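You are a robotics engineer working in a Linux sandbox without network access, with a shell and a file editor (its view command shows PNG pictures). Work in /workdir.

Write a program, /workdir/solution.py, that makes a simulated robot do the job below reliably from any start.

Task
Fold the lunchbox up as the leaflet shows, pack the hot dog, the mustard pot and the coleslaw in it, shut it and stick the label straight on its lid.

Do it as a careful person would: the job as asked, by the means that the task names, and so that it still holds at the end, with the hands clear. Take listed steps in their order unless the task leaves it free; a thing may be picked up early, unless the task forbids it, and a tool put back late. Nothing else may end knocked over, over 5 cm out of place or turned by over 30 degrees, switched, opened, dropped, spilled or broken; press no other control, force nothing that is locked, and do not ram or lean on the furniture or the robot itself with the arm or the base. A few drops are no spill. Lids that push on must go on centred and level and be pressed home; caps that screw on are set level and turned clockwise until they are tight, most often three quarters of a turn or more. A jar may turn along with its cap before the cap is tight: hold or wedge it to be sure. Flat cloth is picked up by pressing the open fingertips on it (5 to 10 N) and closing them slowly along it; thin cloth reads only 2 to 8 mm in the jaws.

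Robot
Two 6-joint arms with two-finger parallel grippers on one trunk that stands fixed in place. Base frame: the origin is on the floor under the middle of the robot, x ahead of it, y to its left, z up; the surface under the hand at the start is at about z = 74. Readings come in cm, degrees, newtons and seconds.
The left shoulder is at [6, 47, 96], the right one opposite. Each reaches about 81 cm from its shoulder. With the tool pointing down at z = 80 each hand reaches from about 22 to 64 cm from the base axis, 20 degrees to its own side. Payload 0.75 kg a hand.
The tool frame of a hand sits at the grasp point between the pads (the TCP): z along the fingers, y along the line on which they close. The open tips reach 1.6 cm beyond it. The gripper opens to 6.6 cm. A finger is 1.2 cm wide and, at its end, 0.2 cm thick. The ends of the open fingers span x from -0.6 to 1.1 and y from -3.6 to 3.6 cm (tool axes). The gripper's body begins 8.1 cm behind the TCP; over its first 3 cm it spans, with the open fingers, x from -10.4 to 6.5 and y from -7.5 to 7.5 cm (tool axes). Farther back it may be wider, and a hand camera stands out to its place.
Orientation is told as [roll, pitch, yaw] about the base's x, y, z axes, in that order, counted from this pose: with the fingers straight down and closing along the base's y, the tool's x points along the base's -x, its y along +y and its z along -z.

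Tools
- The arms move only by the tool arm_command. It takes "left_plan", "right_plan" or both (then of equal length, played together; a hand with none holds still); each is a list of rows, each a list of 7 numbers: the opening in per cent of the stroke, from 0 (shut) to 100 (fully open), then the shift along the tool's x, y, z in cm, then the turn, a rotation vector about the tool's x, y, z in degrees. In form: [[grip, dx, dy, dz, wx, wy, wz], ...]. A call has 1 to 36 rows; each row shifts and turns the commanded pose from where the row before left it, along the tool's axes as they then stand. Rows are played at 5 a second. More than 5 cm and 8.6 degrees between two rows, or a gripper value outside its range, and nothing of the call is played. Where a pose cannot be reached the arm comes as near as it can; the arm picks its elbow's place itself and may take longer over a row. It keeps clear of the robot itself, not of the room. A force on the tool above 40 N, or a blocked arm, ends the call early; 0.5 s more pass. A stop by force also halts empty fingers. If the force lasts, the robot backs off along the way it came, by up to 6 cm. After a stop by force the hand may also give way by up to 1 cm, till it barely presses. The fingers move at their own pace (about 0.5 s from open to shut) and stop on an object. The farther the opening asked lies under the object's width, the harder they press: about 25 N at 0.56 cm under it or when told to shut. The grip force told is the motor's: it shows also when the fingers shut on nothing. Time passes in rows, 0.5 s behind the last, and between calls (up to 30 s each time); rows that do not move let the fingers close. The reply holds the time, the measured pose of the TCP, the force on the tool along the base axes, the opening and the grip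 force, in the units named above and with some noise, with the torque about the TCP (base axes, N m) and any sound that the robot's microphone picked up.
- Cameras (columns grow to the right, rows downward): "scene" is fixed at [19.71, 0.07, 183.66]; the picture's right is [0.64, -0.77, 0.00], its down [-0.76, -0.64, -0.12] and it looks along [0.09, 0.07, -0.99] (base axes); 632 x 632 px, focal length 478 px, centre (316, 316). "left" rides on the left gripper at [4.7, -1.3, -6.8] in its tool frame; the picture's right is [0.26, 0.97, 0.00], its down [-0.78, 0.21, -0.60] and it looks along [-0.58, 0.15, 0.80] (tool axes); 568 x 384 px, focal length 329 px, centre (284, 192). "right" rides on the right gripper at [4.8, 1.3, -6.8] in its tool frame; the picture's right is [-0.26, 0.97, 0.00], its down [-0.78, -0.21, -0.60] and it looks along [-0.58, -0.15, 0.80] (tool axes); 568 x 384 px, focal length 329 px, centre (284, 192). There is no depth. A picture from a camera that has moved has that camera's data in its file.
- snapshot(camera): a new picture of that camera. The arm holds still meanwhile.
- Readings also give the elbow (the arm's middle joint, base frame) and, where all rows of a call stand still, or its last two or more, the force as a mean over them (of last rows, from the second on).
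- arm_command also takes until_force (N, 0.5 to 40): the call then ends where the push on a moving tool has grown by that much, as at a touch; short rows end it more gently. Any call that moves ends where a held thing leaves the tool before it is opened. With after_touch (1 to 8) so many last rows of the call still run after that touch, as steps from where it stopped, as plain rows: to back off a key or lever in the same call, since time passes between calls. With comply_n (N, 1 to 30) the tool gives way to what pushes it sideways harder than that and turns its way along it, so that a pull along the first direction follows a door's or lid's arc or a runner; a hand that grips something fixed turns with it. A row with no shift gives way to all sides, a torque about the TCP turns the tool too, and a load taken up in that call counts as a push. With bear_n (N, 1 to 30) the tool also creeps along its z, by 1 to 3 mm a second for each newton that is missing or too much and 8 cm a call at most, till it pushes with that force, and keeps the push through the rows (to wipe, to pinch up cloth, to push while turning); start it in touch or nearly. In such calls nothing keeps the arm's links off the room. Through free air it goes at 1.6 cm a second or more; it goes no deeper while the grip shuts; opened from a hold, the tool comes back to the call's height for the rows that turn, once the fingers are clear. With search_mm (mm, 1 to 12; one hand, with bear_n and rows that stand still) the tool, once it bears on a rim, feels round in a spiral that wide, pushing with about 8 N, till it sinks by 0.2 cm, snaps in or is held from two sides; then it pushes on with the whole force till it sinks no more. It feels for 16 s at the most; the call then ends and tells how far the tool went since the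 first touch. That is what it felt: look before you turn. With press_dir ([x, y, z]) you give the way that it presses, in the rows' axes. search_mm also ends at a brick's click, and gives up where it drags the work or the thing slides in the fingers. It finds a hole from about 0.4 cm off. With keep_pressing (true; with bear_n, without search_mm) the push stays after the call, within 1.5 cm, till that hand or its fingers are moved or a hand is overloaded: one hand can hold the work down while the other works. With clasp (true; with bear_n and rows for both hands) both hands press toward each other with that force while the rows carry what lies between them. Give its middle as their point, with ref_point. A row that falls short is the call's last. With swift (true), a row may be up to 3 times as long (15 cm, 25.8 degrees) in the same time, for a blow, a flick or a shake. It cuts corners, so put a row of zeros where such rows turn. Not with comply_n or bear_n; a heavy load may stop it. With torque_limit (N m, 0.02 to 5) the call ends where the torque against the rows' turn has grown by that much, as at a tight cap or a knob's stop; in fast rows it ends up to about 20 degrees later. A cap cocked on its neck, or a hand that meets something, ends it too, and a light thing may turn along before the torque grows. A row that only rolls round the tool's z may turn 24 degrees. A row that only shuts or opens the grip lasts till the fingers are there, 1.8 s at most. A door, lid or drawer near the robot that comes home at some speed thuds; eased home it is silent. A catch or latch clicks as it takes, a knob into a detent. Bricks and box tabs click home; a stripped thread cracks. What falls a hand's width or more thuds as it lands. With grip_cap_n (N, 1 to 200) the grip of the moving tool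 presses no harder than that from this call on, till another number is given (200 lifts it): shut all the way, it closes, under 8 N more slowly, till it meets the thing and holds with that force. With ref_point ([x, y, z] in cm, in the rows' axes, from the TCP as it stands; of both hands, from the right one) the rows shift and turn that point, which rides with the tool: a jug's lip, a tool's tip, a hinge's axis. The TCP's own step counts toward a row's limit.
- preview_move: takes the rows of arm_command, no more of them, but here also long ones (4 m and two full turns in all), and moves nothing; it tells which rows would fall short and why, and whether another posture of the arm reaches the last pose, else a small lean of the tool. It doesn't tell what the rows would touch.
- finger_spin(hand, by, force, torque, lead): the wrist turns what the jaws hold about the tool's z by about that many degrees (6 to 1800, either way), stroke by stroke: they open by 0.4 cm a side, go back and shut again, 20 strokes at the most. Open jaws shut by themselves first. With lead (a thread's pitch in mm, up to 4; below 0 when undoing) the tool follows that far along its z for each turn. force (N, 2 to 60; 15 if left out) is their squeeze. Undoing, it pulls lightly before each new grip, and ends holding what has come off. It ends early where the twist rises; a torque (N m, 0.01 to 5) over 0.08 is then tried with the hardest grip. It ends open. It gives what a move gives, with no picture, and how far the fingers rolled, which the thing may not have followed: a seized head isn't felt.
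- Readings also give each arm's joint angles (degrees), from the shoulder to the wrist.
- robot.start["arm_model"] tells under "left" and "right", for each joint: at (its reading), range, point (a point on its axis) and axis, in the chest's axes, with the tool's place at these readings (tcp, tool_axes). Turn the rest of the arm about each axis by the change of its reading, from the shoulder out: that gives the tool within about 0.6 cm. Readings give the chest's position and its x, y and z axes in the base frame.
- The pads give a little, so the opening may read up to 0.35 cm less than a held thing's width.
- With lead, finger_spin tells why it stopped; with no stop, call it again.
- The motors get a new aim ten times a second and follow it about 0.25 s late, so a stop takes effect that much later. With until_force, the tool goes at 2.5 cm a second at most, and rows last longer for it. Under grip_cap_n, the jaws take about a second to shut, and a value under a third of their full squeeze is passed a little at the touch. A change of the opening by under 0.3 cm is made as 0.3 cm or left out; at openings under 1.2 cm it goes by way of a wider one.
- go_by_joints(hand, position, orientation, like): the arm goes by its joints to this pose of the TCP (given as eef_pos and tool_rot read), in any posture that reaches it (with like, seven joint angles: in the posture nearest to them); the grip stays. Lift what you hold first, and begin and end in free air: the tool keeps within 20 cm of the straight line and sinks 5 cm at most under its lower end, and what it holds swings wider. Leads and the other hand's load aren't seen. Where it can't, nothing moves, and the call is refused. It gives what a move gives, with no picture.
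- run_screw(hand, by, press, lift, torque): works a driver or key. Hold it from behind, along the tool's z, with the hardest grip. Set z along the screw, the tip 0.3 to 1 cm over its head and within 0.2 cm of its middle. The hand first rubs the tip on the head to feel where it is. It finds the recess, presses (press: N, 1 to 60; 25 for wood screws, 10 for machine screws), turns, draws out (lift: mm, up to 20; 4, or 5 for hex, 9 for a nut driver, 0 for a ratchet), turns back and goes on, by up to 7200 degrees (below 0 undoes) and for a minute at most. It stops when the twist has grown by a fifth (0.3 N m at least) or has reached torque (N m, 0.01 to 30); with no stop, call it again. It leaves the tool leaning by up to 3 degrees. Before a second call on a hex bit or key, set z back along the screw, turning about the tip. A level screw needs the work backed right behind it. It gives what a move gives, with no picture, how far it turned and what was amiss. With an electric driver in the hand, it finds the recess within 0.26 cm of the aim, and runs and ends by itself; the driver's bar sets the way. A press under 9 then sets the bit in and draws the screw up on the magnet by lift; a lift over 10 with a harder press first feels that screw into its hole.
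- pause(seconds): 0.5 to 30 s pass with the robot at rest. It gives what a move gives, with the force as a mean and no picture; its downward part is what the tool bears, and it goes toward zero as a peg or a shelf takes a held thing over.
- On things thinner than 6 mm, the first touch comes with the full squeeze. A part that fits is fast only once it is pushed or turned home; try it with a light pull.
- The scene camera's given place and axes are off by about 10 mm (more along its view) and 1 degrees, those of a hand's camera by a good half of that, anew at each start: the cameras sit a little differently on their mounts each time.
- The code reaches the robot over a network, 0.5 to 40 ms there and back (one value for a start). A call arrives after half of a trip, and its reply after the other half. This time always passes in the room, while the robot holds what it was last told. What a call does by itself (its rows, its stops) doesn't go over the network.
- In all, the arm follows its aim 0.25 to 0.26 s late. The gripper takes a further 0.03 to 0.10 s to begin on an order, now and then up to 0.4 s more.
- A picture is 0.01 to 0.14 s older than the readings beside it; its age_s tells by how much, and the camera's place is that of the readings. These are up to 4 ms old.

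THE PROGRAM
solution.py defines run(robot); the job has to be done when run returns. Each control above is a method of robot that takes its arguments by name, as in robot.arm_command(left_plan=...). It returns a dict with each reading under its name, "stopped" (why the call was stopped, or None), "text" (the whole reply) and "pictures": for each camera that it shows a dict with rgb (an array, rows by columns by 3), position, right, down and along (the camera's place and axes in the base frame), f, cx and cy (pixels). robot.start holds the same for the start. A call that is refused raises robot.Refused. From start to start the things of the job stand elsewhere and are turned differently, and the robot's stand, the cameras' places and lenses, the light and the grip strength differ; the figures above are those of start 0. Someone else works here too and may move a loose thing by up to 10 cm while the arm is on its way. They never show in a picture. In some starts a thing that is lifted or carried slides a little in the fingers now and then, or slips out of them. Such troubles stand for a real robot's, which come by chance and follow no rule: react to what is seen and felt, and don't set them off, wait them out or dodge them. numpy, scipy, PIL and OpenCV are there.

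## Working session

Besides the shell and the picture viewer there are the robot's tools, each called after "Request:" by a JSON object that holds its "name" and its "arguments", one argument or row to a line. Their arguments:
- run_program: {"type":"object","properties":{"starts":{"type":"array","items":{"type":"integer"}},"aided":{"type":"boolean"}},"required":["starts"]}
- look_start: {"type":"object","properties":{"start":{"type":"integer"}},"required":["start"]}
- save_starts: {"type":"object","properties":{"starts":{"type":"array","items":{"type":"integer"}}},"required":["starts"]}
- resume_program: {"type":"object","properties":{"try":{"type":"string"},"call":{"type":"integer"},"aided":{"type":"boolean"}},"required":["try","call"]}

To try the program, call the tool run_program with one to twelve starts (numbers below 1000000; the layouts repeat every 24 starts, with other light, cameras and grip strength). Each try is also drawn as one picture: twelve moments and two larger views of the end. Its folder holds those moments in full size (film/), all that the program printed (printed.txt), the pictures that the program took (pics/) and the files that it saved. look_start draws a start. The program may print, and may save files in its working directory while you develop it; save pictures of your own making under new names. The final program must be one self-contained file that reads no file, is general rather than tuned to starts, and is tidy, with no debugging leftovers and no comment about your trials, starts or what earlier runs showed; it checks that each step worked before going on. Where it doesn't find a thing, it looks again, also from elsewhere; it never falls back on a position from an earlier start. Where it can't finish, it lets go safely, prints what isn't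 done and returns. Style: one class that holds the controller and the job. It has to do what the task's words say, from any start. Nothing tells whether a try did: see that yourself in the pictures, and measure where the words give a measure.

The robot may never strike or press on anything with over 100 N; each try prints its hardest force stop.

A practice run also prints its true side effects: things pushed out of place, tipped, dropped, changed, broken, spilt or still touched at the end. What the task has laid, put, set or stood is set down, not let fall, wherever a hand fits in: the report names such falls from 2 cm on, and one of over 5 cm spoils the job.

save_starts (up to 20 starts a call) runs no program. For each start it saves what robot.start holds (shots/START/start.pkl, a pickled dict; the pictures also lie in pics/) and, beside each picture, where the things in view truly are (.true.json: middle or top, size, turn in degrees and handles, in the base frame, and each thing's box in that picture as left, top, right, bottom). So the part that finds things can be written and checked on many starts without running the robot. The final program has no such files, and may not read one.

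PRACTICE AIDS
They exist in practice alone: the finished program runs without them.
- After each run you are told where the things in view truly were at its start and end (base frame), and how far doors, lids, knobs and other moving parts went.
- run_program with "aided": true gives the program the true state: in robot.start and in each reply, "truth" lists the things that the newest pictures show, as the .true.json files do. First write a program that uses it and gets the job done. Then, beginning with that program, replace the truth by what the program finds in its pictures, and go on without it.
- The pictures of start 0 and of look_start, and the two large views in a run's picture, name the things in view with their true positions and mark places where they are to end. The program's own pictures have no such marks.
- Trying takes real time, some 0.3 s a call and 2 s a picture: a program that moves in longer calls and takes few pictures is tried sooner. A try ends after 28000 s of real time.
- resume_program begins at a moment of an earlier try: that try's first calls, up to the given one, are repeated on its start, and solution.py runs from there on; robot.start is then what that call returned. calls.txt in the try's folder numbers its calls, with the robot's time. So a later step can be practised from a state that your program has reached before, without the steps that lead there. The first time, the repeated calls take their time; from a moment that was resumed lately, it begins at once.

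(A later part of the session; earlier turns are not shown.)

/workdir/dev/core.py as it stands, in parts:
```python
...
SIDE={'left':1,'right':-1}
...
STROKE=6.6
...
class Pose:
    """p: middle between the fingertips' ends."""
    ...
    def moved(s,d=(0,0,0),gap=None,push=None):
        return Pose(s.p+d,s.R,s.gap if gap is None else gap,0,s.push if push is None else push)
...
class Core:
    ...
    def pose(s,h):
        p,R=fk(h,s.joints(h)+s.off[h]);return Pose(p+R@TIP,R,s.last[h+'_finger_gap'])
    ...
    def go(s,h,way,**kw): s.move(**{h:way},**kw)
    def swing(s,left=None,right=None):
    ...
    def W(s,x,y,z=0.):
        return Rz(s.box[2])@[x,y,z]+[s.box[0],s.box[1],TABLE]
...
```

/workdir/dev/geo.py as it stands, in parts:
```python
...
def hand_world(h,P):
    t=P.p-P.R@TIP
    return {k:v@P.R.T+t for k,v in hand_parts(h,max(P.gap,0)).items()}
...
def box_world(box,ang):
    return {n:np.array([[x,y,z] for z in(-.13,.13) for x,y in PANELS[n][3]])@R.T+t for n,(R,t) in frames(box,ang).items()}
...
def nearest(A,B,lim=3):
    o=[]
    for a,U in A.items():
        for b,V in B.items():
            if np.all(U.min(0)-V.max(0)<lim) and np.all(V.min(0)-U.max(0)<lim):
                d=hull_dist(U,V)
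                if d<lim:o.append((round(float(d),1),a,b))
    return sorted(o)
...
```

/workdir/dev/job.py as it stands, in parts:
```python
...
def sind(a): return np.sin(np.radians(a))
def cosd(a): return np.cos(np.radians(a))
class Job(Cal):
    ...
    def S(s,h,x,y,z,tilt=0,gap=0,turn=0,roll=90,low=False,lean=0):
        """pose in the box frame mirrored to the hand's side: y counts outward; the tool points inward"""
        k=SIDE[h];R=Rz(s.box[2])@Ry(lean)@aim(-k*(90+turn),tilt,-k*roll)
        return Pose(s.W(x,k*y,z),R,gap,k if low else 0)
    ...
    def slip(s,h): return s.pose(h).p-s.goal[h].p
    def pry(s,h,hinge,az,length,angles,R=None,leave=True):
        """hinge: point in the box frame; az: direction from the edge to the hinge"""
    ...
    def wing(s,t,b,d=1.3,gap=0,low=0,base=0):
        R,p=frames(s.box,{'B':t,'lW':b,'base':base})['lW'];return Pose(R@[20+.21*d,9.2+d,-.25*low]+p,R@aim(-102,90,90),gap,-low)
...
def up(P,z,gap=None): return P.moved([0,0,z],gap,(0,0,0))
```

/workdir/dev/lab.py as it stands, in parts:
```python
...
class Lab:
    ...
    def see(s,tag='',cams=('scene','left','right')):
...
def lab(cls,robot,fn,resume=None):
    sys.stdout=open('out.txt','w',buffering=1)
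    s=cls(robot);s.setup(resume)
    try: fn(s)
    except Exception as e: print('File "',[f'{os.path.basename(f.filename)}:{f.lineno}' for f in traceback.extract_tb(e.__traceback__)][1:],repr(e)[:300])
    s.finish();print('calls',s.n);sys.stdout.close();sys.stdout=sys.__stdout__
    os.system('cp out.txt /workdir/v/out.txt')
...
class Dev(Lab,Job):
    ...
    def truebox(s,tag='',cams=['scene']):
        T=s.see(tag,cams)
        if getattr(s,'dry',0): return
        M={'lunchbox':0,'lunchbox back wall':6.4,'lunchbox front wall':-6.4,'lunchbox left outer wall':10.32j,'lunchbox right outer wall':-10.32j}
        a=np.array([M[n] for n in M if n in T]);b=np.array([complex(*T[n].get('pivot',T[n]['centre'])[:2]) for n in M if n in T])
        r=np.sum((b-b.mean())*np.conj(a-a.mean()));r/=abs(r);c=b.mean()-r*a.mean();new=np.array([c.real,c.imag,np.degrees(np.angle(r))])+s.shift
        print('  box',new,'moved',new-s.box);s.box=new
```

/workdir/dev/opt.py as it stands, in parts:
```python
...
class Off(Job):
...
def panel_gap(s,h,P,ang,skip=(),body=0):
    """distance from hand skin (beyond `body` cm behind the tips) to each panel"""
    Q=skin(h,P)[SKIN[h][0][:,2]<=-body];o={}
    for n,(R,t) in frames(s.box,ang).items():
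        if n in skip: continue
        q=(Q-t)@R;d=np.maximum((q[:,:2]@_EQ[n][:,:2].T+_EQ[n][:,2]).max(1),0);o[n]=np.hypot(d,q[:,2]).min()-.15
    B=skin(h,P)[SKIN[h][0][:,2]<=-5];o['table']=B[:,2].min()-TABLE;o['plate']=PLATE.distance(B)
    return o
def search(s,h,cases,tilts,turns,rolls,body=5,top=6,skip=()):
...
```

```bash
cd /workdir && cat runs/038_start5/solution.py && cat > solution.py <<'E'
import sys; sys.path.insert(0,'/workdir/dev')
from lab import *
def exp(s):
    h,o='left','right';X=-1
    def wall(sg,t,y): return s.S(h,sg*(6.4+5*cosd(t)+.4),y,5*sind(t),52,turn=-10)
    s.go(h,[wall(-1,45,17),wall(-1,45,8.3)]);s.go(h,[wall(-1,70,8.3),wall(-1,100,8.3)],speed=5,hold=3);s.see('F',['scene'])
    s.go(h,[wall(-1,60,8.3),wall(-1,60,14),wall(1,45,14),wall(1,45,8.3)]);s.go(h,[wall(1,70,8.3),wall(1,100,8.3)],speed=5,hold=3);s.see('B',['scene'])
    s.go(h,[wall(1,60,8.3),wall(1,60,14),s.S(h,0,18.5,4,52,turn=-10)]);s.truebox('free',['scene',h])
def run(robot): lab(Dev,robot,exp,('037_start5',131))
E
python3 dev/dry.py 5; cat > /tmp/a.py <<'E'
import sys; sys.path.insert(0,'/workdir/dev')
from opt import *
s=Off([41.9,6,0]);h='left'
for t,B in((45,68),(70,70),(92,92)):
  for tilt,turn in((52,-10),(52,10),(52,25),(65,10),(65,25),(65,-10),(65,-25)):
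    P=s.S(h,6.4+5*cosd(t)+.4,8.3,5*sind(t),tilt,turn=turn);g=panel_gap(s,h,P,dict(B=B,F=84,lFE=85,lBE=85),body=2)
    print(t,tilt,turn,P.R[:,2],sorted((round(v,1),k) for k,v in g.items())[:3])
E
python3 /tmp/a.py
```

```text
import sys; sys.path.insert(0,'/workdir/dev')
from lab import *
def exp(s):
    h,o='left','right';X=-1;R=s.S(h,0,0,0,7,roll=-90).R
    s.go(h,s.goal[h].moved([0,4,2]));s.swing(left=s.S(h,X,21,5,7,6.6,roll=-90))
    s.pry(h,(X,16.8),-90,6.6,[0,1,7,15,26,42],R);s.see('p1',['scene'])
    T=s.T;a=int(T['lunchbox left wall top']['now']+T['lunchbox left inner wall']['now']+2*T['lunchbox left outer wall']['now'])
    assert getattr(s,'dry',0) or a>8
    at=s.pry(h,(X,16.8),-90,6.6,[16,30,45,60],R,False);s.see('60',[h])
    def roll(O,T,r=4.8,gap=3.8,tilt=7,finger=1):
        y=10.32+6.5*cosd(O)+r*cosd(O+T)+.3*sind(O+T);z=.15+6.5*sind(O)+r*sind(O+T)-.3*cosd(O+T)
        P=s.S(h,X,y,z,tilt,roll=-90);return Pose(P.p,P.R,gap,-SIDE[h]*finger)
    s.go(h,[roll(0,75),roll(0,90),roll(10,100)],speed=5);s.see('T90',[h])
    s.go(h,[roll(t,100) for t in(25,40,55,70,80,90)],speed=5);s.see('O90',['scene',h])
def run(robot): lab(Dev,robot,exp,('037_start5',131))

dry ok, 13 s, calls 140
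45 52 -10 [ 0.14 -0.78 -0.62] [(np.float64(-0.1), 'lW'), (np.float64(0.2), 'Lid'), (np.float64(0.4), 'B')]
45 52 10 [-0.14 -0.78 -0.62] [(np.float64(-0.0), 'lW'), (np.float64(0.6), 'B'), (np.float64(0.7), 'Lid')]
45 52 25 [-0.33 -0.71 -0.62] [(np.float64(-0.1), 'lW'), (np.float64(0.9), 'lBE'), (np.float64(1.0), 'B')]
45 65 10 [-0.16 -0.89 -0.42] [(np.float64(0.1), 'lW'), (np.float64(0.7), 'B'), (np.float64(0.7), 'lBE')]
45 65 25 [-0.38 -0.82 -0.42] [(np.float64(0.2), 'lW'), (np.float64(0.9), 'table'), (np.float64(1.2), 'B')]
45 65 -10 [ 0.16 -0.89 -0.42] [(np.float64(-0.0), 'B'), (np.float64(0.2), 'lBE'), (np.float64(0.3), 'lW')]
45 65 -25 [ 0.38 -0.82 -0.42] [(np.float64(0.1), 'B'), (np.float64(0.1), 'lBE'), (np.float64(0.3), 'Lid')]
70 52 -10 [ 0.14 -0.78 -0.62] [(np.float64(-0.1), 'lBE'), (np.float64(-0.1), 'lW'), (np.float64(0.5), 'Lid')]
70 52 10 [-0.14 -0.78 -0.62] [(np.float64(-0.0), 'lW'), (np.float64(0.1), 'lBE'), (np.float64(0.7), 'B')]
70 52 25 [-0.33 -0.71 -0.62] [(np.float64(-0.1), 'lW'), (np.float64(0.3), 'lBE'), (np.float64(0.4), 'B')]
70 65 10 [-0.16 -0.89 -0.42] [(np.float64(-0.1), 'lW'), (np.float64(0.3), 'lBE'), (np.float64(0.7), 'B')]
70 65 25 [-0.38 -0.82 -0.42] [(np.float64(-0.1), 'lW'), (np.float64(0.5), 'B'), (np.float64(0.5), 'lBE')]
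70 65 -10 [ 0.16 -0.89 -0.42] [(np.float64(-0.1), 'lBE'), (np.float64(-0.1), 'lW'), (np.float64(0.8), 'B')]
70 65 -25 [ 0.38 -0.82 -0.42] [(np.float64(-0.1), 'lBE'), (np.float64(-0.1), 'lW'), (np.float64(0.5), 'B')]
92 52 -10 [ 0.14 -0.78 -0.62] [(np.float64(-0.0), 'lW'), (np.float64(0.1), 'lBE'), (np.float64(0.5), 'Lid')]
92 52 10 [-0.14 -0.78 -0.62] [(np.float64(-0.1), 'lW'), (np.float64(0.2), 'Lid'), (np.float64(0.2), 'lBE')]
92 52 25 [-0.33 -0.71 -0.62] [(np.float64(-0.1), 'lW'), (np.float64(0.3), 'B'), (np.float64(0.3), 'Lid')]
92 65 10 [-0.16 -0.89 -0.42] [(np.float64(0.1), 'lW'), (np.float64(0.4), 'B'), (np.float64(0.4), 'lBE')]
92 65 25 [-0.38 -0.82 -0.42] [(np.float64(0.1), 'lW'), (np.float64(0.4), 'B'), (np.float64(0.6), 'lBE')]
92 65 -10 [ 0.16 -0.89 -0.42] [(np.float64(-0.1), 'lBE'), (np.float64(-0.0), 'lW'), (np.float64(0.7), 'Lid')]
92 65 -25 [ 0.38 -0.82 -0.42] [(np.float64(-0.1), 'lBE'), (np.float64(0.3), 'lW'), (np.float64(0.7), 'B')]
```

```bash
cd /workdir && cat > /tmp/a.py <<'E'
import sys; sys.path.insert(0,'/workdir/dev')
from opt import *
s=Off([41.9,6,0]);h='left'
for r in(8.5,10.5,):
  search(s,h,[((6.4+r*cosd(t)+.7,8.3,r*sind(t),0),dict(B=B,F=84,lFE=85,lBE=85)) for t,B in((55,62),(70,70),(92,92))],(55,65,75,85),(15,25,35,45),(90,60,120),body=2)
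E
python3 /tmp/a.py
```

```text
(0.1, 'lW') (75, 15, 120); (-0.1, 'lW') (75, 15, 90); (-0.1, 'lW') (75, 15, 60); (-0.1, 'lW') (65, 15, 120); (-0.1, 'lW') (65, 15, 90); (-0.1, 'lW') (65, 15, 60); 
(0.0, 'lW') (65, 15, 90); (-0.0, 'lW') (55, 15, 60); (-0.1, 'lW') (75, 15, 120); (-0.1, 'lW') (75, 15, 90); (-0.1, 'lW') (75, 15, 60); (-0.1, 'lW') (65, 15, 120); 
```

```bash
cd /workdir && cat >> dev/job.py <<'E'
def _upright(s,h):
    def wall(t,y): return s.S(h,-(6.4+5*cosd(t)+.4),y,5*sind(t),52,turn=-10)
    s.go(h,[wall(45,17),wall(45,8.3)]);s.go(h,[wall(70,8.3),wall(100,8.3)],speed=5,hold=3);s.see('F',['scene']);s.shots.pop()
    s.go(h,[wall(60,8.3),wall(60,20)])
    w=lambda t,d=1.6:s.wing(t,0,d,STROKE,1)
    s.swing(**{h:w(58,9)});s.go(h,[w(58)]);s.go(h,[w(75),w(95)],speed=8,hold=3);s.see('B',['scene']);s.shots.pop()
    s.go(h,[w(70),w(70,9)])
Job.upright=_upright
def _side(s,h,X=-1):
    R=s.S(h,0,0,0,7,roll=-90).R
    s.swing(**{h:s.S(h,X,24,6,7,6.6,roll=-90)})
    s.pry(h,(X,16.8*SIDE[h]),-90*SIDE[h],6.6,[0,1,7,15,26,42],R);T=s.see('p1',['scene',h]);s.shots.pop(-2);T=s.T
    a=int(T[f'lunchbox {h} wall top']['now']+T[f'lunchbox {h} inner wall']['now']+2*T[f'lunchbox {h} outer wall']['now'])
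    assert getattr(s,'dry',0) or a>6
    s.pry(h,(X,16.8*SIDE[h]),-90*SIDE[h],6.6,[min(a+4,25),30,45,60],R,False);s.see('60',[h])
    def roll(O,T,r=4.6,gap=3.8,tilt=7,finger=1,off=.2):
        y=10.32+6.7*cosd(O)+r*cosd(O+T)+off*sind(O+T);z=.15+6.7*sind(O)+r*sind(O+T)-off*cosd(O+T)
        P=s.S(h,X,y,z,tilt,roll=-90);return Pose(P.p,P.R,gap,-SIDE[h]*finger)
    s.go(h,[roll(0,75,4.2),roll(0,85,3.6,2),roll(0,87,3.4,0,3,off=0)],speed=4,hold=2)
    assert getattr(s,'dry',0) or s.pose(h).gap>.1
    s.go(h,[roll(t,90-t,3.4,0,0,off=0) for t in range(10,91,10)],speed=6);s.see('O90',[h]);s.shots.pop()
    s.go(h,[roll(90,5,3.6,1.5,4)]+[roll(90,t,4,3.8) for t in range(20,91,10)],speed=6);s.see('T90',[h])
Job.side=_side
def _tuck(s,h,X=-1):
    def at(y,z,gap,tilt=0,finger=-1):
        P=s.S(h,X,y,z,tilt,roll=-90);return Pose(P.p,P.R,gap,-SIDE[h]*finger)
    def arc(f,r=4.2,out=10.9):
        y=np.interp(f,[30,90],[10.1,9.6])-r*cosd(f)-.2*sind(f);z=np.interp(f,[30,90],[7.1,6.5])-r*sind(f)+.2*cosd(f)
        return at(y,z,out-y-.2,0)
    s.go(h,[at(6.6,7.1,0,0,1),at(6.4,7.0,0,-5),at(6.5,7.1,6.6,-7),at(6.5,5.4,6.6,0)],speed=4);s.see('swap',[h])
    s.go(h,[arc(30,out=11.2)],speed=4);s.see('30',[h])
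    s.go(h,[arc(f) for f in(40,50)],speed=4);s.see('50',[h])
    s.go(h,[arc(f) for f in(60,70,75)],speed=4);s.see('75',[h])
    s.go(h,[arc(f) for f in(85,90)],speed=4);s.see('90',[h])
    s.go(h,[at(10,2.3,.6,0,0)],speed=4,hold=2);s.see('squeeze',[h]);s.shots.pop()
    s.go(h,[at(10,2.3,3,0,0),at(10,12,3,0,0)],speed=6);s.see('free',['scene',h])
Job.tuck=_tuck
E
cat > solution.py <<'E'
import sys; sys.path.insert(0,'/workdir/dev')
from lab import *
def exp(s):
    h,o='left','right'
    s.upright(h);s.truebox('free',['scene']);s.shots.pop();s.side(h);s.tuck(h)
def run(robot): lab(Dev,robot,exp,('037_start5',131))
E
python3 dev/dry.py 5
```

```text
dry ok, 59 s, calls 174
```

Request:
{"name": "resume_program", "arguments": {
  "try": "037_start5",
  "call": 131,
  "aided": true
}}

```text
start 5: the program ran to its end; ended at 333 s after 44 calls; force stops 1, the hardest at 44 N; side effects: lunch box is still touched; lunch box left side is still touched; lunch box left inner is still touched; picture: runs/042_start5/film.png
truly, at the start (base frame, cm): lunchbox middle [28.4, 3.4, 74.1], turned -85.0 degrees; hot dog middle [28.0, 33.9, 75.8], turned -180.0 degrees; lunchbox inside top [28.8, 3.4, 74.3], turned -85.0 degrees; mustard pot middle [44.0, 47.1, 75.3], turned 131.0 degrees; coleslaw middle [42.8, 35.3, 75.7], turned 57.0 degrees; label middle [31.0, -33.8, 81.5], turned -111.0 degrees; lunchbox right outer wall middle [29.6, -10.1, 74.1], turned to 0.0 degrees (shut 90.0, open 0.0); lunchbox front wall middle [18.9, 2.6, 74.1], turned to 0.0 degrees (shut 90.0, open 0.0); lunchbox back wall middle [37.9, 4.2, 74.1], turned to -0.0 degrees (shut 90.0, open 0.0); lunchbox right wall top middle [29.9, -13.5, 74.1], turned to 0.0 degrees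 (shut 90.0, open 0.0); lunchbox right front ear middle [20.1, -10.2, 74.1], turned to -0.0 degrees (shut 90.0, open 0.0); lunchbox right back ear middle [38.9, -8.6, 74.1], turned to 0.0 degrees (shut 90.0, open 0.0); lunchbox left inner wall middle [26.6, 23.7, 74.1], turned to 0.0 degrees (shut 90.0, open 0.0); lunchbox right inner wall middle [30.2, -16.9, 74.1], turned to 0.0 degrees (shut 90.0, open 0.0); lunchbox left back ear middle [36.7, 17.0, 74.1], turned to 0.0 degrees (shut 90.0, open 0.0); lunchbox left wall top middle [26.9, 20.3, 74.1], turned to 0.0 degrees (shut 90.0, open 0.0)
truly, at the end (base frame, cm): lunchbox middle [42.7, 5.9, 74.1], turned -94.0 degrees; hot dog middle [30.2, 44.8, 75.8], turned -180.0 degrees; lunchbox inside top [43.1, 5.8, 74.3], turned -94.0 degrees; mustard pot middle [44.0, 47.1, 75.3], turned 131.0 degrees; coleslaw middle [52.2, 44.5, 75.7], turned 58.0 degrees; label middle [31.0, -33.8, 81.5], turned -111.0 degrees; lunchbox left inner wall middle [43.2, 13.1, 79.8], turned to 104.3 degrees (shut 90.0, open 0.0); lunchbox left wall top middle [43.4, 16.0, 80.8], turned to 9.1 degrees (shut 90.0, open 0.0); lunchbox left outer wall middle [43.4, 16.1, 77.3], turned to 91.2 degrees (shut 90.0, open 0.0); lunchbox left front ear middle [39.2, 15.2, 77.5], turned to 109.1 degrees (shut 90.0, open 0.0); lunchbox right outer wall middle [41.8, -7.6, 74.2], turned to 0.1 degrees (shut 90.0, open 0.0); lunchbox right front ear middle [35.0, -6.5, 77.1], turned to -0.7 degrees (shut 90.0, open 0.0); lunchbox front wall middle [35.9, 6.3, 77.3], turned to 83.5 degrees (shut 90.0, open 0.0); lunchbox right wall top middle [41.5, -11.1, 74.2], turned to 0.8 degrees (shut 90.0, open 0.0); lunchbox right back ear middle [48.8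, -7.5, 77.1], turned to -0.8 degrees (shut 90.0, open 0.0); lunchbox back wall middle [49.6, 5.4, 77.3], turned to 79.8 degrees (shut 90.0, open 0.0)
truly, parts that move: lunchbox right outer wall turns from 90 (shut) to 0 (open) degrees: 0 at the start, 0 to 0.2 on the way, 0.1 at the end; lunchbox front wall turns from 90 (shut) to 0 (open) degrees: 0 at the start, 0 to 92.1 on the way, 83.5 at the end; lunchbox back wall turns from 90 (shut) to 0 (open) degrees: -0 at the start, -0 to 92.1 on the way, 79.8 at the end; lunchbox right wall top turns from 90 (shut) to 0 (open) degrees: 0 at the start, 0 to 0.9 on the way, 0.8 at the end; lunchbox right front ear turns from 90 (shut) to 0 (open) degrees: -0 at the start, -0.7 to -0 on the way, -0.7 at the end; lunchbox right back ear turns from 90 (shut) to 0 (open) degrees: 0 at the start, -0.9 to 0 on the way, -0.8 at the end; lunchbox left inner wall turns from 90 (shut) to 0 (open) degrees: 0 at the start, -0.6 to 106.7 on the way, 104.3 at the end; lunchbox right inner wall turns from 90 (shut) to 0 (open) degrees: 0 at the start, 0 to 0 on the way, 0 at the end
```

```bash
cat /workdir/v/out.txt
```

```text
[132] 264.5 L(-10.3 8.3 3.5) e(0 -0 -0) F(-6 5 5) g0.0
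[133] 266.8 L(-6.4 8.1 4.9) e(-4 -2 -0) F(-16 8 10) g0.0
  SEE[134] F: 42.5 5.9 74.1 y-3 t0 F=92.1 B=68.9 lFE=85.1 lBE=80.7
[135] 268.8 L(-9.3 19.7 4.5) e(-0 -3 2) F(8 -3 -9) g0.0
[136] 274.8 L(11.9 18.2 14.8) e(-0 -0 -2) F(-14 -1 4) g6.6
[137] 276.1 L(11.1 10.8 13.4) e(-0 -0 -2) F(-14 3 5) g6.6
[138] 279.1 L(2.3 10.9 13.7) e(2 1 -1) F(12 -1 -9) g6.6
  SEE[139] B: 42.5 5.9 74.1 y-3 t0 F=84.3 B=92.1 Lid=8.3 lFE=85.1 lBE=80.7 lW=15.1
[140] 281.7 L(8.6 18.1 15.7) e(-1 -1 -1) F(7 -1 -6) g6.6
  SEE[141] free: 42.5 5.9 74.1 y-3 t0 F=84.3 B=80 lBE=80.7 lW=6.4
  box [42.44  6.17 -2.86] moved [ 0.57 -0.14 -3.33]
[142] 289.5 L(-1.8 20.3 6.7) e(1 -1 0) F(12 -1 -4) g6.6
[143] 295.5 L(-1.0 23.9 6.0) e(0 -1 0) F(12 -4 -4) g6.6
[144] 297.2 L(-1.2 20.7 0.3) e(-2 -1 1) F(-7 4 11) g6.6
[145] 298.2 L(-1.0 21.4 0.1) e(0 6 -1) F(-6 10 14) g4.0
[146] 299.1 L(-1.0 21.5 0.1) e(0 7 -2) F(0 7 2) g4.0
[147] 300.1 L(-0.9 21.5 0.3) e(1 10 -1) F(-10 15 1) g4.0
[148] 301.0 L(-0.9 21.5 0.7) e(1 10 -4) F(0 10 -7) g4.0
[149] 301.9 L(-0.9 21.4 1.7) e(1 11 -3) F(-4 12 -7) g4.0
[150] 302.9 L(-0.9 20.9 3.0) e(1 9 -1) F(-4 10 -5) g4.0
[151] 304.2 L(-0.8 19.7 4.8) e(2 7 1) F(-6 10 -2) g4.0
PRY z0 -0.12 bite 0.46 [0.66 1.03 1.01 1.11 0.94 0.69]
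[152] 305.4 L(-1.0 20.9 4.9) e(0 -1 1) F(11 -7 -4) g6.6
  SEE[154] p1: 42.6 5.8 74.1 y-4 t0 F=84.3 B=79.7 lFE=85.1 lI=9.1
[155] 307.1 L(-1.2 20.6 0.3) e(-2 -1 1) F(-2 3 14) g6.6
[156] 312.7 L(-1.0 21.0 0.2) e(-0 3 -1) F(0 6 12) g4.4
[157] 313.6 L(-1.0 21.0 0.2) e(-0 4 -1) F(2 6 5) g4.4
[158] 315.0 L(-0.8 20.7 1.8) e(2 14 -2) F(-6 15 -1) g4.1
[159] 316.3 L(-0.6 19.3 3.5) e(4 5 1) F(-2 7 -5) g3.9
[160] 318.2 L(-0.6 17.8 4.6) e(4 3 2) F(-1 5 -5) g3.8
PRY z0 -0.13 bite 0.27 [0.36 1.37 0.46 0.26]
  (back~78)  SEE[161] 60: 42.6 5.8 74.1 y-4 t0 F=84.2 lFE=85 lBE=80.6 lO=3.1 lT=17.3 lI=44.2
[162] 319.9 L(-0.8 17.4 3.9) e(2 3 4) F(-13 12 9) g0.2
[163] 322.3 L(-0.7 10.4 10.9) e(3 1 6) F(-12 11 9) g0.3
  (back~78)  SEE[164] O90: 42.6 5.8 74.1 y-4 t0 F=83.6 lFE=89 lO=86.6 lI=9.6 lW=6.3
[165] 324.9 L(-0.8 4.2 7.6) e(2 -2 3) F(3 -2 6) g3.8
  (back~78)  SEE[166] T90: 42.6 5.8 74.1 y-4 t0 F=83.3 lFE=88.9 lBE=88.5 lO=86.2 lT=13.9 lI=79.4
[167] 328.1 L(-0.8 9.5 6.2) e(2 -4 8) F(9 -10 3) g6.6
  (back~78)  SEE[168] swap: 42.6 5.8 74.1 y-4 t0 F=83.3 lFE=87.9 lBE=91.1 lO=80.5 lT=13.7 lI=95.4
[169] 329.1 L(-0.9 8.4 5.8) e(1 -3 6) F(-9 8 6) g4.7
  (back~78)  SEE[170] 30: 42.6 5.8 74.1 y-4 t0 F=83.3 lFE=89.3 lBE=102 lO=88.4 lT=11.7 lI=98
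[171] 330.6 L(-0.8 8.2 5.5) e(2 -8 17) F(-1 -1 25) g4.1
  (back~78)  SEE[172] 50: 42.7 5.8 74.1 y-4 t0 F=83.1 lFE=113 lBE=107 lO=92.5 lT=8.9 lI=102
[173] 331.8 L(-0.8 8.3 5.4) e(2 -14 27) F(-4 -4 38) g4.0
  (back~78)  SEE[174] 75: 42.7 5.8 74.1 y-4 t0 F=83.3 lFE=111 lBE=105 lO=92.4 lT=5.6 lI=107
[175] 332.7 L(-0.7 8.4 5.4) e(3 -18 31) F(-3 3 -1) g4.2
   !! stopped in row 2 (left hand): the force on the tool passed its limit at 44 N (the readings are from after the stop); the commanded pose is now the measured one
File " ['solution.py:5', 'job.py:139', 'core.py:86', 'core.py:85', 'lab.py:81', 'core.py:72'] Stopped('stopped in row 2 (left hand): the force on the tool passed its limit at 44 N (the readings are from after the stop); the commanded pose is now the measured one')
calls 175
```

View /workdir/v/see.png

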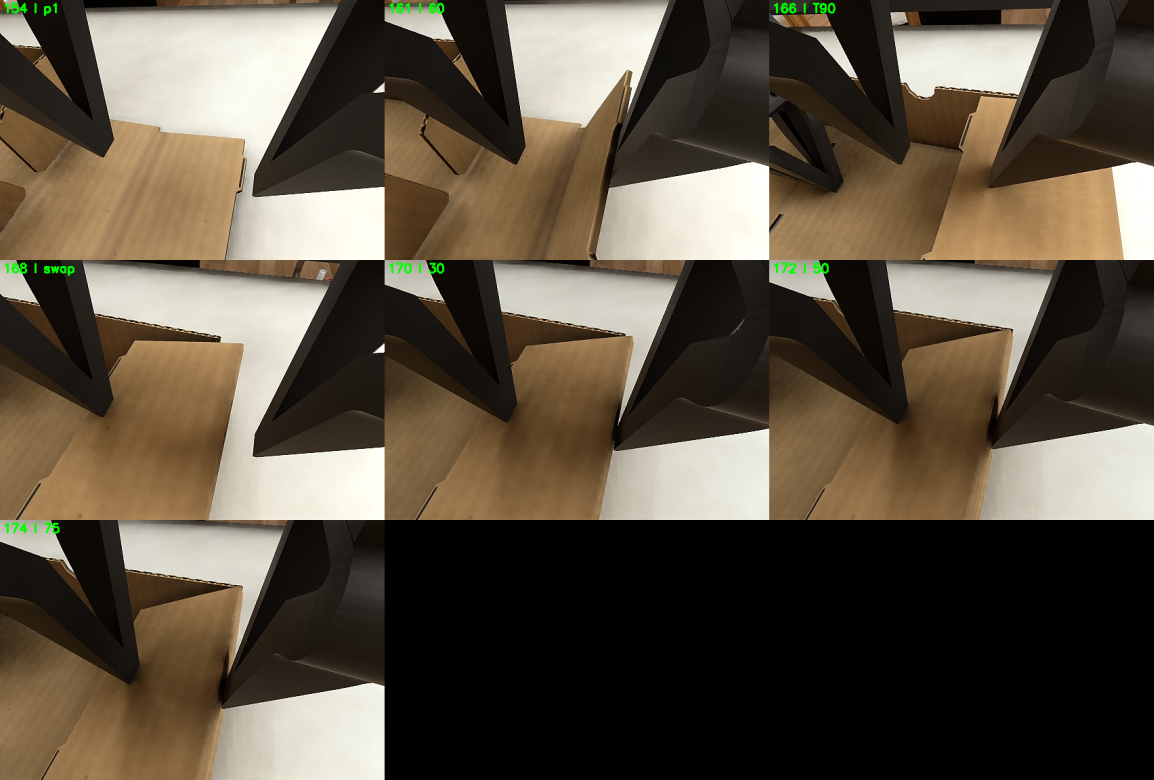

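```bash
cd /workdir && cat > solution.py <<'E'
import sys; sys.path.insert(0,'/workdir/dev')
from lab import *
def exp(s):
    h,o='left','right';X=-1
    s.truebox('',['scene',h]);s.shots=[]
    def at(y,z,gap,tilt=0,finger=-1):
        P=s.S(h,X,y,z,tilt,roll=-90);return Pose(P.p,P.R,gap,-SIDE[h]*finger)
    def arc(f,r=4.2,out=10.4,tilt=0):
        y=np.interp(f,[30,90],[10.1,9.6])-r*cosd(f)-.2*sind(f);z=np.interp(f,[30,90],[7.1,6.5])-r*sind(f)+.2*cosd(f)
        return at(y,z,out-y-.2,tilt)
    s.go(h,[at(6.6,7.8,0,0,1),at(6.5,7.8,0,-5),at(6.6,7.8,6.6,-3),at(6.5,7.6,6.6,16)],speed=4);s.see('swap',[h])
    s.go(h,[at(6.3,7.4,4.1,16)],speed=4,hold=1);s.see('O90',[h])
    s.go(h,[arc(10,tilt=8),arc(25)],speed=4);s.see('25',[h])
    s.go(h,[arc(f) for f in(35,45)],speed=4);s.see('45',[h])
    s.go(h,[arc(f) for f in(55,65)],speed=4);s.see('65',[h])
    s.go(h,[arc(f) for f in(75,85,90)],speed=4);s.see('90',[h])
    s.go(h,[at(10,2.3,.6,0,0)],speed=4,hold=2);s.see('squeeze',[h]);s.shots.pop()
    s.go(h,[at(10,2.3,3,0,0),at(10,12,3,0,0)],speed=6);s.see('free',['scene',h])
def run(robot): lab(Dev,robot,exp,('042_start5',166))
E
python3 dev/dry.py 5
```

```text
dry ok, 12 s, calls 185
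```

Request:
{"name": "resume_program", "arguments": {
  "try": "042_start5",
  "call": 166,
  "aided": true
}}

```text
start 5: the program ran to its end; ended at 334 s after 11 calls; force stops 1, the hardest at 51 N; side effects: lunch box is still touched; lunch box left side is still touched; lunch box left inner is still touched; picture: runs/043_start5/film.png
truly, at the start (base frame, cm): lunchbox middle [28.4, 3.4, 74.1], turned -85.0 degrees; hot dog middle [28.0, 33.9, 75.8], turned -180.0 degrees; lunchbox inside top [28.8, 3.4, 74.3], turned -85.0 degrees; mustard pot middle [44.0, 47.1, 75.3], turned 131.0 degrees; coleslaw middle [42.8, 35.3, 75.7], turned 57.0 degrees; label middle [31.0, -33.8, 81.5], turned -111.0 degrees; lunchbox right outer wall middle [29.6, -10.1, 74.1], turned to 0.0 degrees (shut 90.0, open 0.0); lunchbox front wall middle [18.9, 2.6, 74.1], turned to 0.0 degrees (shut 90.0, open 0.0); lunchbox back wall middle [37.9, 4.2, 74.1], turned to -0.0 degrees (shut 90.0, open 0.0); lunchbox right wall top middle [29.9, -13.5, 74.1], turned to 0.0 degrees (shut 90.0, open 0.0); lunchbox right front ear middle [20.1, -10.2, 74.1], turned to -0.0 degrees (shut 90.0, open 0.0); lunchbox right back ear middle [38.9, -8.6, 74.1], turned to 0.0 degrees (shut 90.0, open 0.0); lunchbox left inner wall middle [26.6, 23.7, 74.1], turned to 0.0 degrees (shut 90.0, open 0.0); lunchbox right inner wall middle [30.2, -16.9, 74.1], turned to 0.0 degrees (shut 90.0, open 0.0); lunchbox left back ear middle [36.7, 17.0, 74.1], turned to 0.0 degrees (shut 90.0, open 0.0); lunchbox left wall top middle [26.9, 20.3, 74.1], turned to 0.0 degrees (shut 90.0, open 0.0)
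truly, at the end (base frame, cm): lunchbox middle [42.7, 5.8, 74.1], turned -94.0 degrees; hot dog middle [30.2, 44.8, 75.8], turned -180.0 degrees; lunchbox inside top [43.1, 5.8, 74.3], turned -94.0 degrees; mustard pot middle [44.0, 47.1, 75.3], turned 131.0 degrees; coleslaw middle [52.2, 44.5, 75.7], turned 58.0 degrees; label middle [31.0, -33.8, 81.5], turned -111.0 degrees; lunchbox left wall top middle [43.4, 15.7, 80.8], turned to 11.5 degrees (shut 90.0, open 0.0); lunchbox left inner wall middle [43.1, 12.6, 80.3], turned to 90.9 degrees (shut 90.0, open 0.0); lunchbox left outer wall middle [43.4, 15.9, 77.3], turned to 93.4 degrees (shut 90.0, open 0.0); lunchbox left front ear middle [38.4, 14.0, 77.4], turned to 136.9 degrees (shut 90.0, open 0.0); lunchbox right outer wall middle [41.7, -7.6, 74.2], turned to 0.1 degrees (shut 90.0, open 0.0); lunchbox right front ear middle [35.0, -6.5, 77.1], turned to -0.7 degrees (shut 90.0, open 0.0); lunchbox front wall middle [35.9, 6.3, 77.2], turned to 82.4 degrees (shut 90.0, open 0.0); lunchbox right wall top middle [41.5, -11.1, 74.2], turned to 0.8 degrees (shut 90.0, open 0.0); lunchbox right back ear middle [48.9, -7.5, 77.1], turned to -0.8 degrees (shut 90.0, open 0.0); lunchbox back wall middle [49.8, 5.3, 77.2], turned to 76.3 degrees (shut 90.0, open 0.0)
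truly, parts that move: lunchbox right outer wall turns from 90 (shut) to 0 (open) degrees: 0 at the start, 0 to 0.2 on the way, 0.1 at the end; lunchbox front wall turns from 90 (shut) to 0 (open) degrees: 0 at the start, 0 to 92.1 on the way, 82.4 at the end; lunchbox back wall turns from 90 (shut) to 0 (open) degrees: -0 at the start, -0 to 92.1 on the way, 76.3 at the end; lunchbox right wall top turns from 90 (shut) to 0 (open) degrees: 0 at the start, 0 to 0.9 on the way, 0.8 at the end; lunchbox right front ear turns from 90 (shut) to 0 (open) degrees: -0 at the start, -0.7 to -0 on the way, -0.7 at the end; lunchbox right back ear turns from 90 (shut) to 0 (open) degrees: 0 at the start, -0.9 to 0 on the way, -0.8 at the end; lunchbox left inner wall turns from 90 (shut) to 0 (open) degrees: 0 at the start, -0.6 to 90.9 on the way, 90.9 at the end; lunchbox right inner wall turns from 90 (shut) to 0 (open) degrees: 0 at the start, 0 to 0 on the way, 0 at the end
```

```bash
cat /workdir/v/out.txt
```

```text
  SEE[168] : 42.6 5.8 74.1 y-4 t0 F=83.3 B=77 lFE=88.9 lO=86.2 lT=13.9 lI=79.6
  box [42.59  6.07 -3.86] moved [ 0.15 -0.1  -1.01]
[169] 328.4 L(-0.9 9.6 6.9) e(1 -1 3) F(10 -10 -2) g6.6
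  (back~78)  SEE[170] swap: 42.6 5.8 74.1 y-4 t0 F=83.3 lFE=87.3 lO=77.1 lT=13.2 lI=81.8 lW=6.3
[171] 329.6 L(-0.9 8.5 7.0) e(1 2 2) F(-11 10 4) g4.2
  SEE[172] O90: 42.6 5.8 74.1 y-4 t0 F=83.1 B=76.7 lFE=93.2 lO=90.7 lT=11.4 lI=73.3
[173] 331.5 L(-0.8 8.3 6.4) e(2 -0 9) F(-12 12 12) g4.1
  SEE[174] 25: 42.7 5.8 74.1 y-4 t0 F=82.6 B=76.6 lFE=119 lO=92.9 lT=15.1 lI=84
[175] 332.5 L(-0.7 8.3 6.1) e(3 -4 20) F(-3 1 33) g3.6
  SEE[176] 45: 42.7 5.8 74.1 y-4 t0 F=82.8 B=76.2 lFE=145 lO=94.9 lT=16.2 lI=85.1
[177] 333.5 L(-0.6 8.3 6.2) e(4 -8 32) F(-4 5 1) g3.9
   !! stopped in row 2 (left hand): the force on the tool passed its limit at 51 N (the readings are from after the stop); the commanded pose is now the measured one
File " ['solution.py:15', 'core.py:86', 'core.py:85', 'lab.py:81', 'core.py:72'] Stopped('stopped in row 2 (left hand): the force on the tool passed its limit at 51 N (the readings are from after the stop); the commanded pose is now the measured one')
calls 177
```

View /workdir/v/see.png

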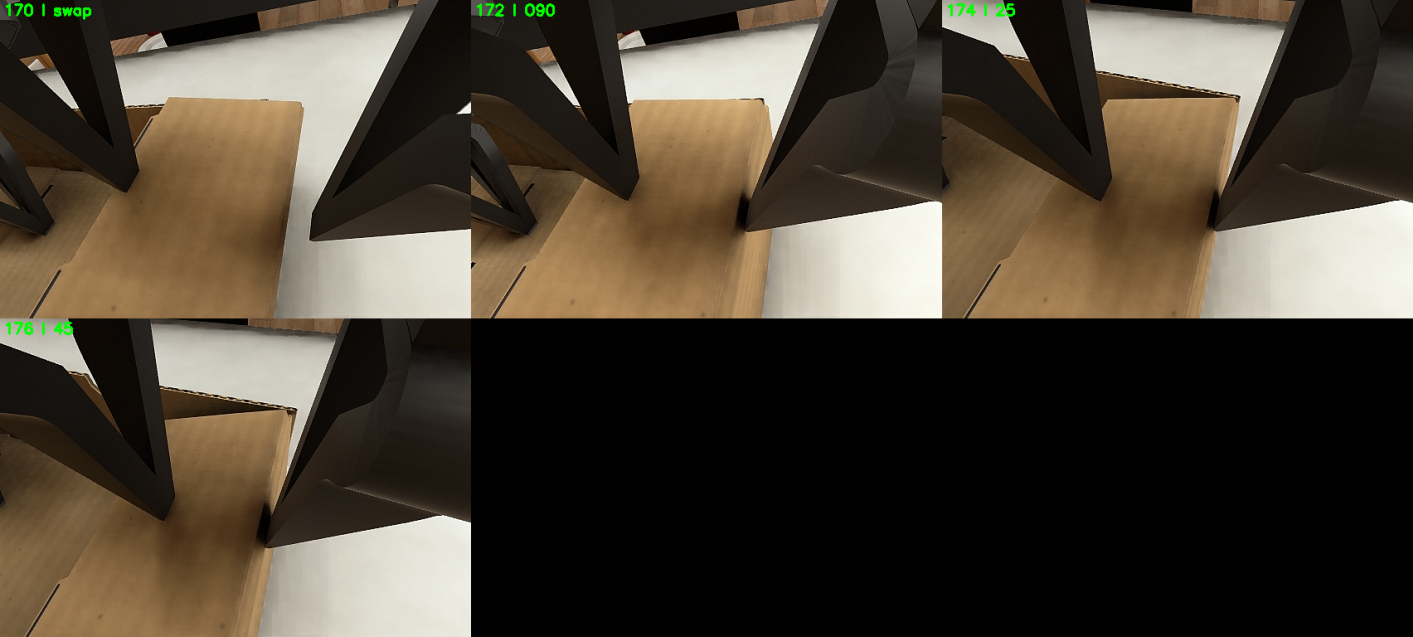

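```bash
cd /workdir && cat >> dev/job.py <<'E'
def _clamp(s,h,y=6,tilt=20,N=10):
    P=s.S(h,-6.4,y,.45,tilt,roll=0,lean=1.5)
    s.swing(**{h:P.moved(s.W(-1,0,9.5)-s.W(0,0),4.5)});s.go(h,[P.moved(s.W(-1,0,1)-s.W(0,0),4.5),up(P,.4,2)],speed=8);s.go(h,[up(P,.4,0)],hold=2);s.go(h,P.moved(push=(0,0,-N)),speed=3)
Job.clamp=_clamp
def _tuck(s,h,X=-1):
    def at(y,z,gap,tilt=0,finger=-1):
        P=s.S(h,X,y,z,tilt,roll=-90);return Pose(P.p,P.R,gap,-SIDE[h]*finger)
    def arc(f,r=4.2,out=10.5,tilt=0):
        y=np.interp(f,[30,90],[10.1,9.6])-r*cosd(f)-.2*sind(f);z=np.interp(f,[30,90],[7.1,6.5])-r*sind(f)+.2*cosd(f)
        return at(y,z,out-y-.2,tilt)
    s.go(h,[at(6.6,7.8,0,0,1),at(6.5,7.8,0,-5),at(6.6,7.8,6.6,-3),at(6.5,7.6,6.6,16)],speed=4)
    s.go(h,[at(6.4,7.4,4.1,16)],speed=4,hold=1);s.see('O90',[h])
    for W in([arc(10,tilt=8),arc(25)],[arc(35),arc(45)],[arc(55),arc(65)],[arc(75),arc(85),arc(90)]):
        s.go(h,W,speed=4);s.see('',[h]);assert s.slip(h)[2]<1.6
    s.go(h,[at(10,2.3,.6,0,0)],speed=4,hold=2);s.see('squeeze',[h]);s.shots.pop()
    s.go(h,[at(10,2.3,3,0,0),at(10,12,3,0,0)],speed=6);s.see('free',['scene',h])
Job.tuck=_tuck
E
cat > solution.py <<'E'
import sys; sys.path.insert(0,'/workdir/dev')
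from lab import *
def exp(s):
    h,o='left','right'
    s.go(o,[up(s.goal[o],1),up(s.goal[o],9).moved([-4,0,0])]);s.clamp(o);print(s.want[o],s.goal[o].R)
    s.truebox('clamp',['scene',o]);s.side(h);s.shots=s.shots[:2];s.tuck(h)
def run(robot): lab(Dev,robot,exp,('042_start5',141))
E
python3 dev/dry.py 5; grep -A3 '^\[ ' /tmp/dry/out.txt | head
```

```text
  CLEAR[165] L-R/f+1/d405=0.0 L-R/rail/d405=1.4
  CLEAR[167] L-R/f+1/d405=0.8 L-R/rail/d405=0.8
  CLEAR[170] L-R/rail/d405=1.0
  CLEAR[172] L-R/rail/d405=1.2
dry ok, 52 s, calls 182
[ 53.83  46.38  79.34  17.19  40.19 -48.3 ] [[-0.06 -1.   -0.01]
 [-0.94  0.05  0.34]
 [-0.34  0.03 -0.94]]
  SEE[148] clamp: 28.4 3.4 74.1 y5 t0 
```

```bash
cd /workdir && sed -i 's/def _clamp(s,h,y=6,tilt=20,N=10)/def _clamp(s,h,y=7.5,tilt=30,N=10)/' dev/job.py && python3 dev/dry.py 5; cat > /tmp/a.py <<'E'
import sys; sys.path.insert(0,'/workdir/dev')
from opt import *
s=Off([41.9,6,0]);h='right'
for y,t in((7.5,30),(8.5,25),(6,33)):
    P=s.S(h,-6.4,y,.45,t,roll=0);g=panel_gap(s,h,P,dict(B=80,F=90,lFE=85,lBE=85),body=8)
    H=hand_world(h,P);print(y,t,nearest({k:v for k,v in H.items() if k[0]!='f'},box_world(s.box,dict(B=80,F=90)),3))
E
python3 /tmp/a.py
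```

```text
dry ok, 52 s, calls 182
7.5 30 [(0.2, 'cam', 'rFE'), (2.1, 'rail', 'rFE')]
8.5 25 [(1.0, 'cam', 'rFE'), (2.8, 'rail', 'rFE')]
6 33 [(0.2, 'cam', 'rFE'), (1.5, 'rail', 'rFE'), (2.7, 'rail', 'F')]
```

```bash
cd /workdir && sed -i 's/def _clamp(s,h,y=7.5,tilt=30,N=10)/def _clamp(s,h,y=8,tilt=23,N=10)/' dev/job.py && python3 dev/dry.py 5
```

```text
dry ok, 52 s, calls 182
```

Request:
{"name": "resume_program", "arguments": {
  "try": "042_start5",
  "call": 141,
  "aided": true
}}

```text
start 5: the program ran to its end; ended at 344 s after 39 calls; force stops 0; side effects: lunch box front is still touched; lunch box left side is still touched; lunch box left roll is still touched; lunch box left inner is still touched; picture: runs/044_start5/film.png
truly, at the start (base frame, cm): lunchbox middle [28.4, 3.4, 74.1], turned -85.0 degrees; hot dog middle [28.0, 33.9, 75.8], turned -180.0 degrees; lunchbox inside top [28.8, 3.4, 74.3], turned -85.0 degrees; mustard pot middle [44.0, 47.1, 75.3], turned 131.0 degrees; coleslaw middle [42.8, 35.3, 75.7], turned 57.0 degrees; label middle [31.0, -33.8, 81.5], turned -111.0 degrees; lunchbox right outer wall middle [29.6, -10.1, 74.1], turned to 0.0 degrees (shut 90.0, open 0.0); lunchbox front wall middle [18.9, 2.6, 74.1], turned to 0.0 degrees (shut 90.0, open 0.0); lunchbox back wall middle [37.9, 4.2, 74.1], turned to -0.0 degrees (shut 90.0, open 0.0); lunchbox right wall top middle [29.9, -13.5, 74.1], turned to 0.0 degrees (shut 90.0, open 0.0); lunchbox right front ear middle [20.1, -10.2, 74.1], turned to -0.0 degrees (shut 90.0, open 0.0); lunchbox right back ear middle [38.9, -8.6, 74.1], turned to 0.0 degrees (shut 90.0, open 0.0); lunchbox left inner wall middle [26.6, 23.7, 74.1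], turned to 0.0 degrees (shut 90.0, open 0.0); lunchbox right inner wall middle [30.2, -16.9, 74.1], turned to 0.0 degrees (shut 90.0, open 0.0); lunchbox left back ear middle [36.7, 17.0, 74.1], turned to 0.0 degrees (shut 90.0, open 0.0); lunchbox left wall top middle [26.9, 20.3, 74.1], turned to 0.0 degrees (shut 90.0, open 0.0)
truly, at the end (base frame, cm): lunchbox middle [43.2, 5.6, 74.1], turned -96.0 degrees; hot dog middle [30.2, 44.8, 75.8], turned -180.0 degrees; lunchbox inside top [43.6, 5.6, 74.3], turned -96.0 degrees; mustard pot middle [44.0, 47.1, 75.3], turned 131.0 degrees; coleslaw middle [52.2, 44.5, 75.7], turned 58.0 degrees; label middle [31.0, -33.8, 81.5], turned -111.0 degrees; lunchbox left wall top middle [44.2, 15.7, 80.8], turned to 19.1 degrees (shut 90.0, open 0.0); lunchbox left inner wall middle [43.9, 12.6, 80.4], turned to 83.3 degrees (shut 90.0, open 0.0); lunchbox right front ear middle [35.5, -6.5, 77.2], turned to -0.7 degrees (shut 90.0, open 0.0); lunchbox left front ear middle [40.4, 15.0, 77.1], turned to 110.2 degrees (shut 90.0, open 0.0); lunchbox left outer wall middle [44.2, 15.9, 77.3], turned to 91.0 degrees (shut 90.0, open 0.0); lunchbox left back ear middle [48.5, 15.0, 77.8], turned to 92.7 degrees (shut 90.0, open 0.0); lunchbox front wall middle [36.8, 6.3, 77.3], turned to 90.5 degrees (shut 90.0, open 0.0); lunchbox right outer wall middle [41.8, -7.8, 74.2], turned to 0.1 degrees (shut 90.0, open 0.0); lunchbox right wall top middle [41.5, -11.3, 74.2], turned to 0.8 degrees (shut 90.0, open 0.0); lunchbox left lid wing middle [53.5, 16.2, 86.5], turned to 6.3 degrees (shut 90.0, open 0.0)
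truly, parts that move: lunchbox right outer wall turns from 90 (shut) to 0 (open) degrees: 0 at the start, 0 to 0.2 on the way, 0.1 at the end; lunchbox front wall turns from 90 (shut) to 0 (open) degrees: 0 at the start, 0 to 92.1 on the way, 90.5 at the end; lunchbox back wall turns from 90 (shut) to 0 (open) degrees: -0 at the start, -0 to 92.1 on the way, 75.9 at the end; lunchbox right wall top turns from 90 (shut) to 0 (open) degrees: 0 at the start, 0 to 0.9 on the way, 0.8 at the end; lunchbox right front ear turns from 90 (shut) to 0 (open) degrees: -0 at the start, -0.7 to -0 on the way, -0.7 at the end; lunchbox right back ear turns from 90 (shut) to 0 (open) degrees: 0 at the start, -0.9 to 0 on the way, -0.9 at the end; lunchbox left inner wall turns from 90 (shut) to 0 (open) degrees: 0 at the start, -0.2 to 83.3 on the way, 83.3 at the end; lunchbox right inner wall turns from 90 (shut) to 0 (open) degrees: 0 at the start, 0 to 0 on the way, 0 at the end
```

```bash
cat /workdir/v/out.txt
```

```text
[142] 284.1 R(-5.2 -6.5 9.2) e(-1 -1 -0) F(9 12 -5) g0.0
[143] 288.7 R(-7.5 -8.2 9.8) e(-1 -2 -1) F(5 9 -4) g4.5
[144] 291.1 R(-6.4 -8.2 0.8) e(-0 -2 -1) F(-10 -9 4) g2.0
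[145] 292.5 R(-6.4 -8.1 0.8) e(0 -1 -1) F(-6 -7 3) g0.2
[146] 293.4 R(-6.3 -8.0 0.7) e(1 0 3) F(-7 -9 20) g0.2
[ 51.81  42.93  87.45  24.09  34.58 -56.75] [[-0.06 -1.   -0.  ]
 [-0.92  0.05  0.39]
 [-0.39  0.03 -0.92]]
  SEE[148] clamp: 42.6 5.8 74.2 y-3 t0 F=91.2 B=77.8 lBE=80.6 lW=6.4
  box [42.52  6.1  -3.  ] moved [ 0.08 -0.08 -0.14]
[149] 301.3 L(-1.9 20.5 6.6) e(0 0 -1) F(12 -1 -5) g6.6
[150] 307.3 L(-1.0 23.9 6.0) e(0 -1 0) F(12 -4 -4) g6.6
[151] 309.0 L(-1.2 20.8 0.3) e(-2 -0 1) F(-6 4 10) g6.6
[152] 309.9 L(-1.0 21.6 0.1) e(0 7 -1) F(-8 11 11) g4.0
[153] 310.9 L(-1.0 21.6 0.1) e(0 8 -1) F(-3 9 -2) g4.0
[154] 311.8 L(-0.8 21.6 0.3) e(2 10 -1) F(1 10 -4) g4.0
[155] 312.8 L(-0.7 21.6 0.9) e(3 10 -2) F(-0 10 -7) g4.0
[156] 313.7 L(-0.7 21.4 1.9) e(3 10 -1) F(-2 11 -6) g4.0
[157] 314.7 L(-0.6 20.9 3.2) e(4 10 0) F(-2 10 -5) g4.0
[158] 316.0 L(-0.6 19.7 4.9) e(4 6 2) F(-3 9 -3) g3.9
PRY z0 -0.11 bite 0.48 [0.77 0.98 1.04 1.03 0.99 0.62]
[159] 317.2 L(-1.0 20.9 4.8) e(-0 -1 -0) F(11 -6 -3) g6.6
  SEE[161] p1: 42.8 5.8 74.2 y-4 t0 F=91.3 lFE=85 lBE=80.6 lT=3.9 lI=7.5
[162] 318.8 L(-1.1 20.5 0.3) e(-1 -1 1) F(2 0 14) g6.6
[163] 324.4 L(-0.9 21.3 0.2) e(1 7 -0) F(-0 9 11) g4.6
[164] 325.3 L(-0.9 21.3 0.2) e(1 7 -1) F(9 4 5) g4.5
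[165] 326.6 L(-0.5 20.9 2.1) e(5 13 2) F(-3 14 -3) g4.1
[166] 328.0 L(-0.6 19.6 3.3) e(4 5 1) F(-2 6 -5) g3.9
[167] 329.3 L(-0.7 18.2 4.5) e(3 3 2) F(-2 5 -5) g3.9
PRY z0 -0.13 bite -0.07 [0.68 1.31 0.51 0.3 ]
  SEE[168] 60: 43.0 5.7 74.2 y-5 t0 F=91.2 lFE=85 lBE=80.6 lT=21.6 lI=39.8
[169] 331.1 L(-0.8 17.4 3.8) e(2 3 2) F(-13 12 9) g0.2
[170] 333.5 L(-0.9 10.3 10.6) e(1 1 4) F(-12 11 4) g0.2
  SEE[171] O90: 43.1 5.7 74.1 y-5 t0 F=90.5 lFE=89.5 lBE=89.2 lO=88.8 lT=2.4 lI=2.7 lW=6.3
[172] 336.1 L(-0.9 4.0 7.6) e(1 -3 3) F(2 -4 6) g3.8
  SEE[173] T90: 43.1 5.7 74.1 y-5 t0 F=90.8 B=75.9 lFE=89.9 lBE=91.7 lO=90.4 lT=21.8 lI=66.9
[174] 339.5 L(-0.9 9.6 6.9) e(1 -2 2) F(10 -8 -3) g6.6
[175] 340.6 L(-0.9 8.5 7.0) e(1 1 1) F(-11 12 4) g4.1
  SEE[176] O90: 43.1 5.7 74.1 y-5 t0 F=90.9 lFE=90.1 lBE=91.4 lO=90.4 lT=17 lI=67.7 lW=6.3
[177] 342.0 L(-0.8 8.4 6.4) e(2 1 9) F(-14 15 13) g4.2
  SEE[178] : 43.1 5.7 74.1 y-5 t0 F=90.9 lFE=91.5 lBE=91.8 lO=90.4 lT=20.4 lI=81.2 lW=6.3
[179] 343.5 L(-0.6 8.5 6.3) e(4 -2 22) F(-3 2 36) g3.8
  SEE[180] : 43.2 5.6 74.1 y-6 t0 F=90.5 lFE=110 lBE=92.7 lO=91 lT=19.1 lI=83.3 lW=6.3
File " ['solution.py:6', 'job.py:156'] AssertionError()
calls 180
```

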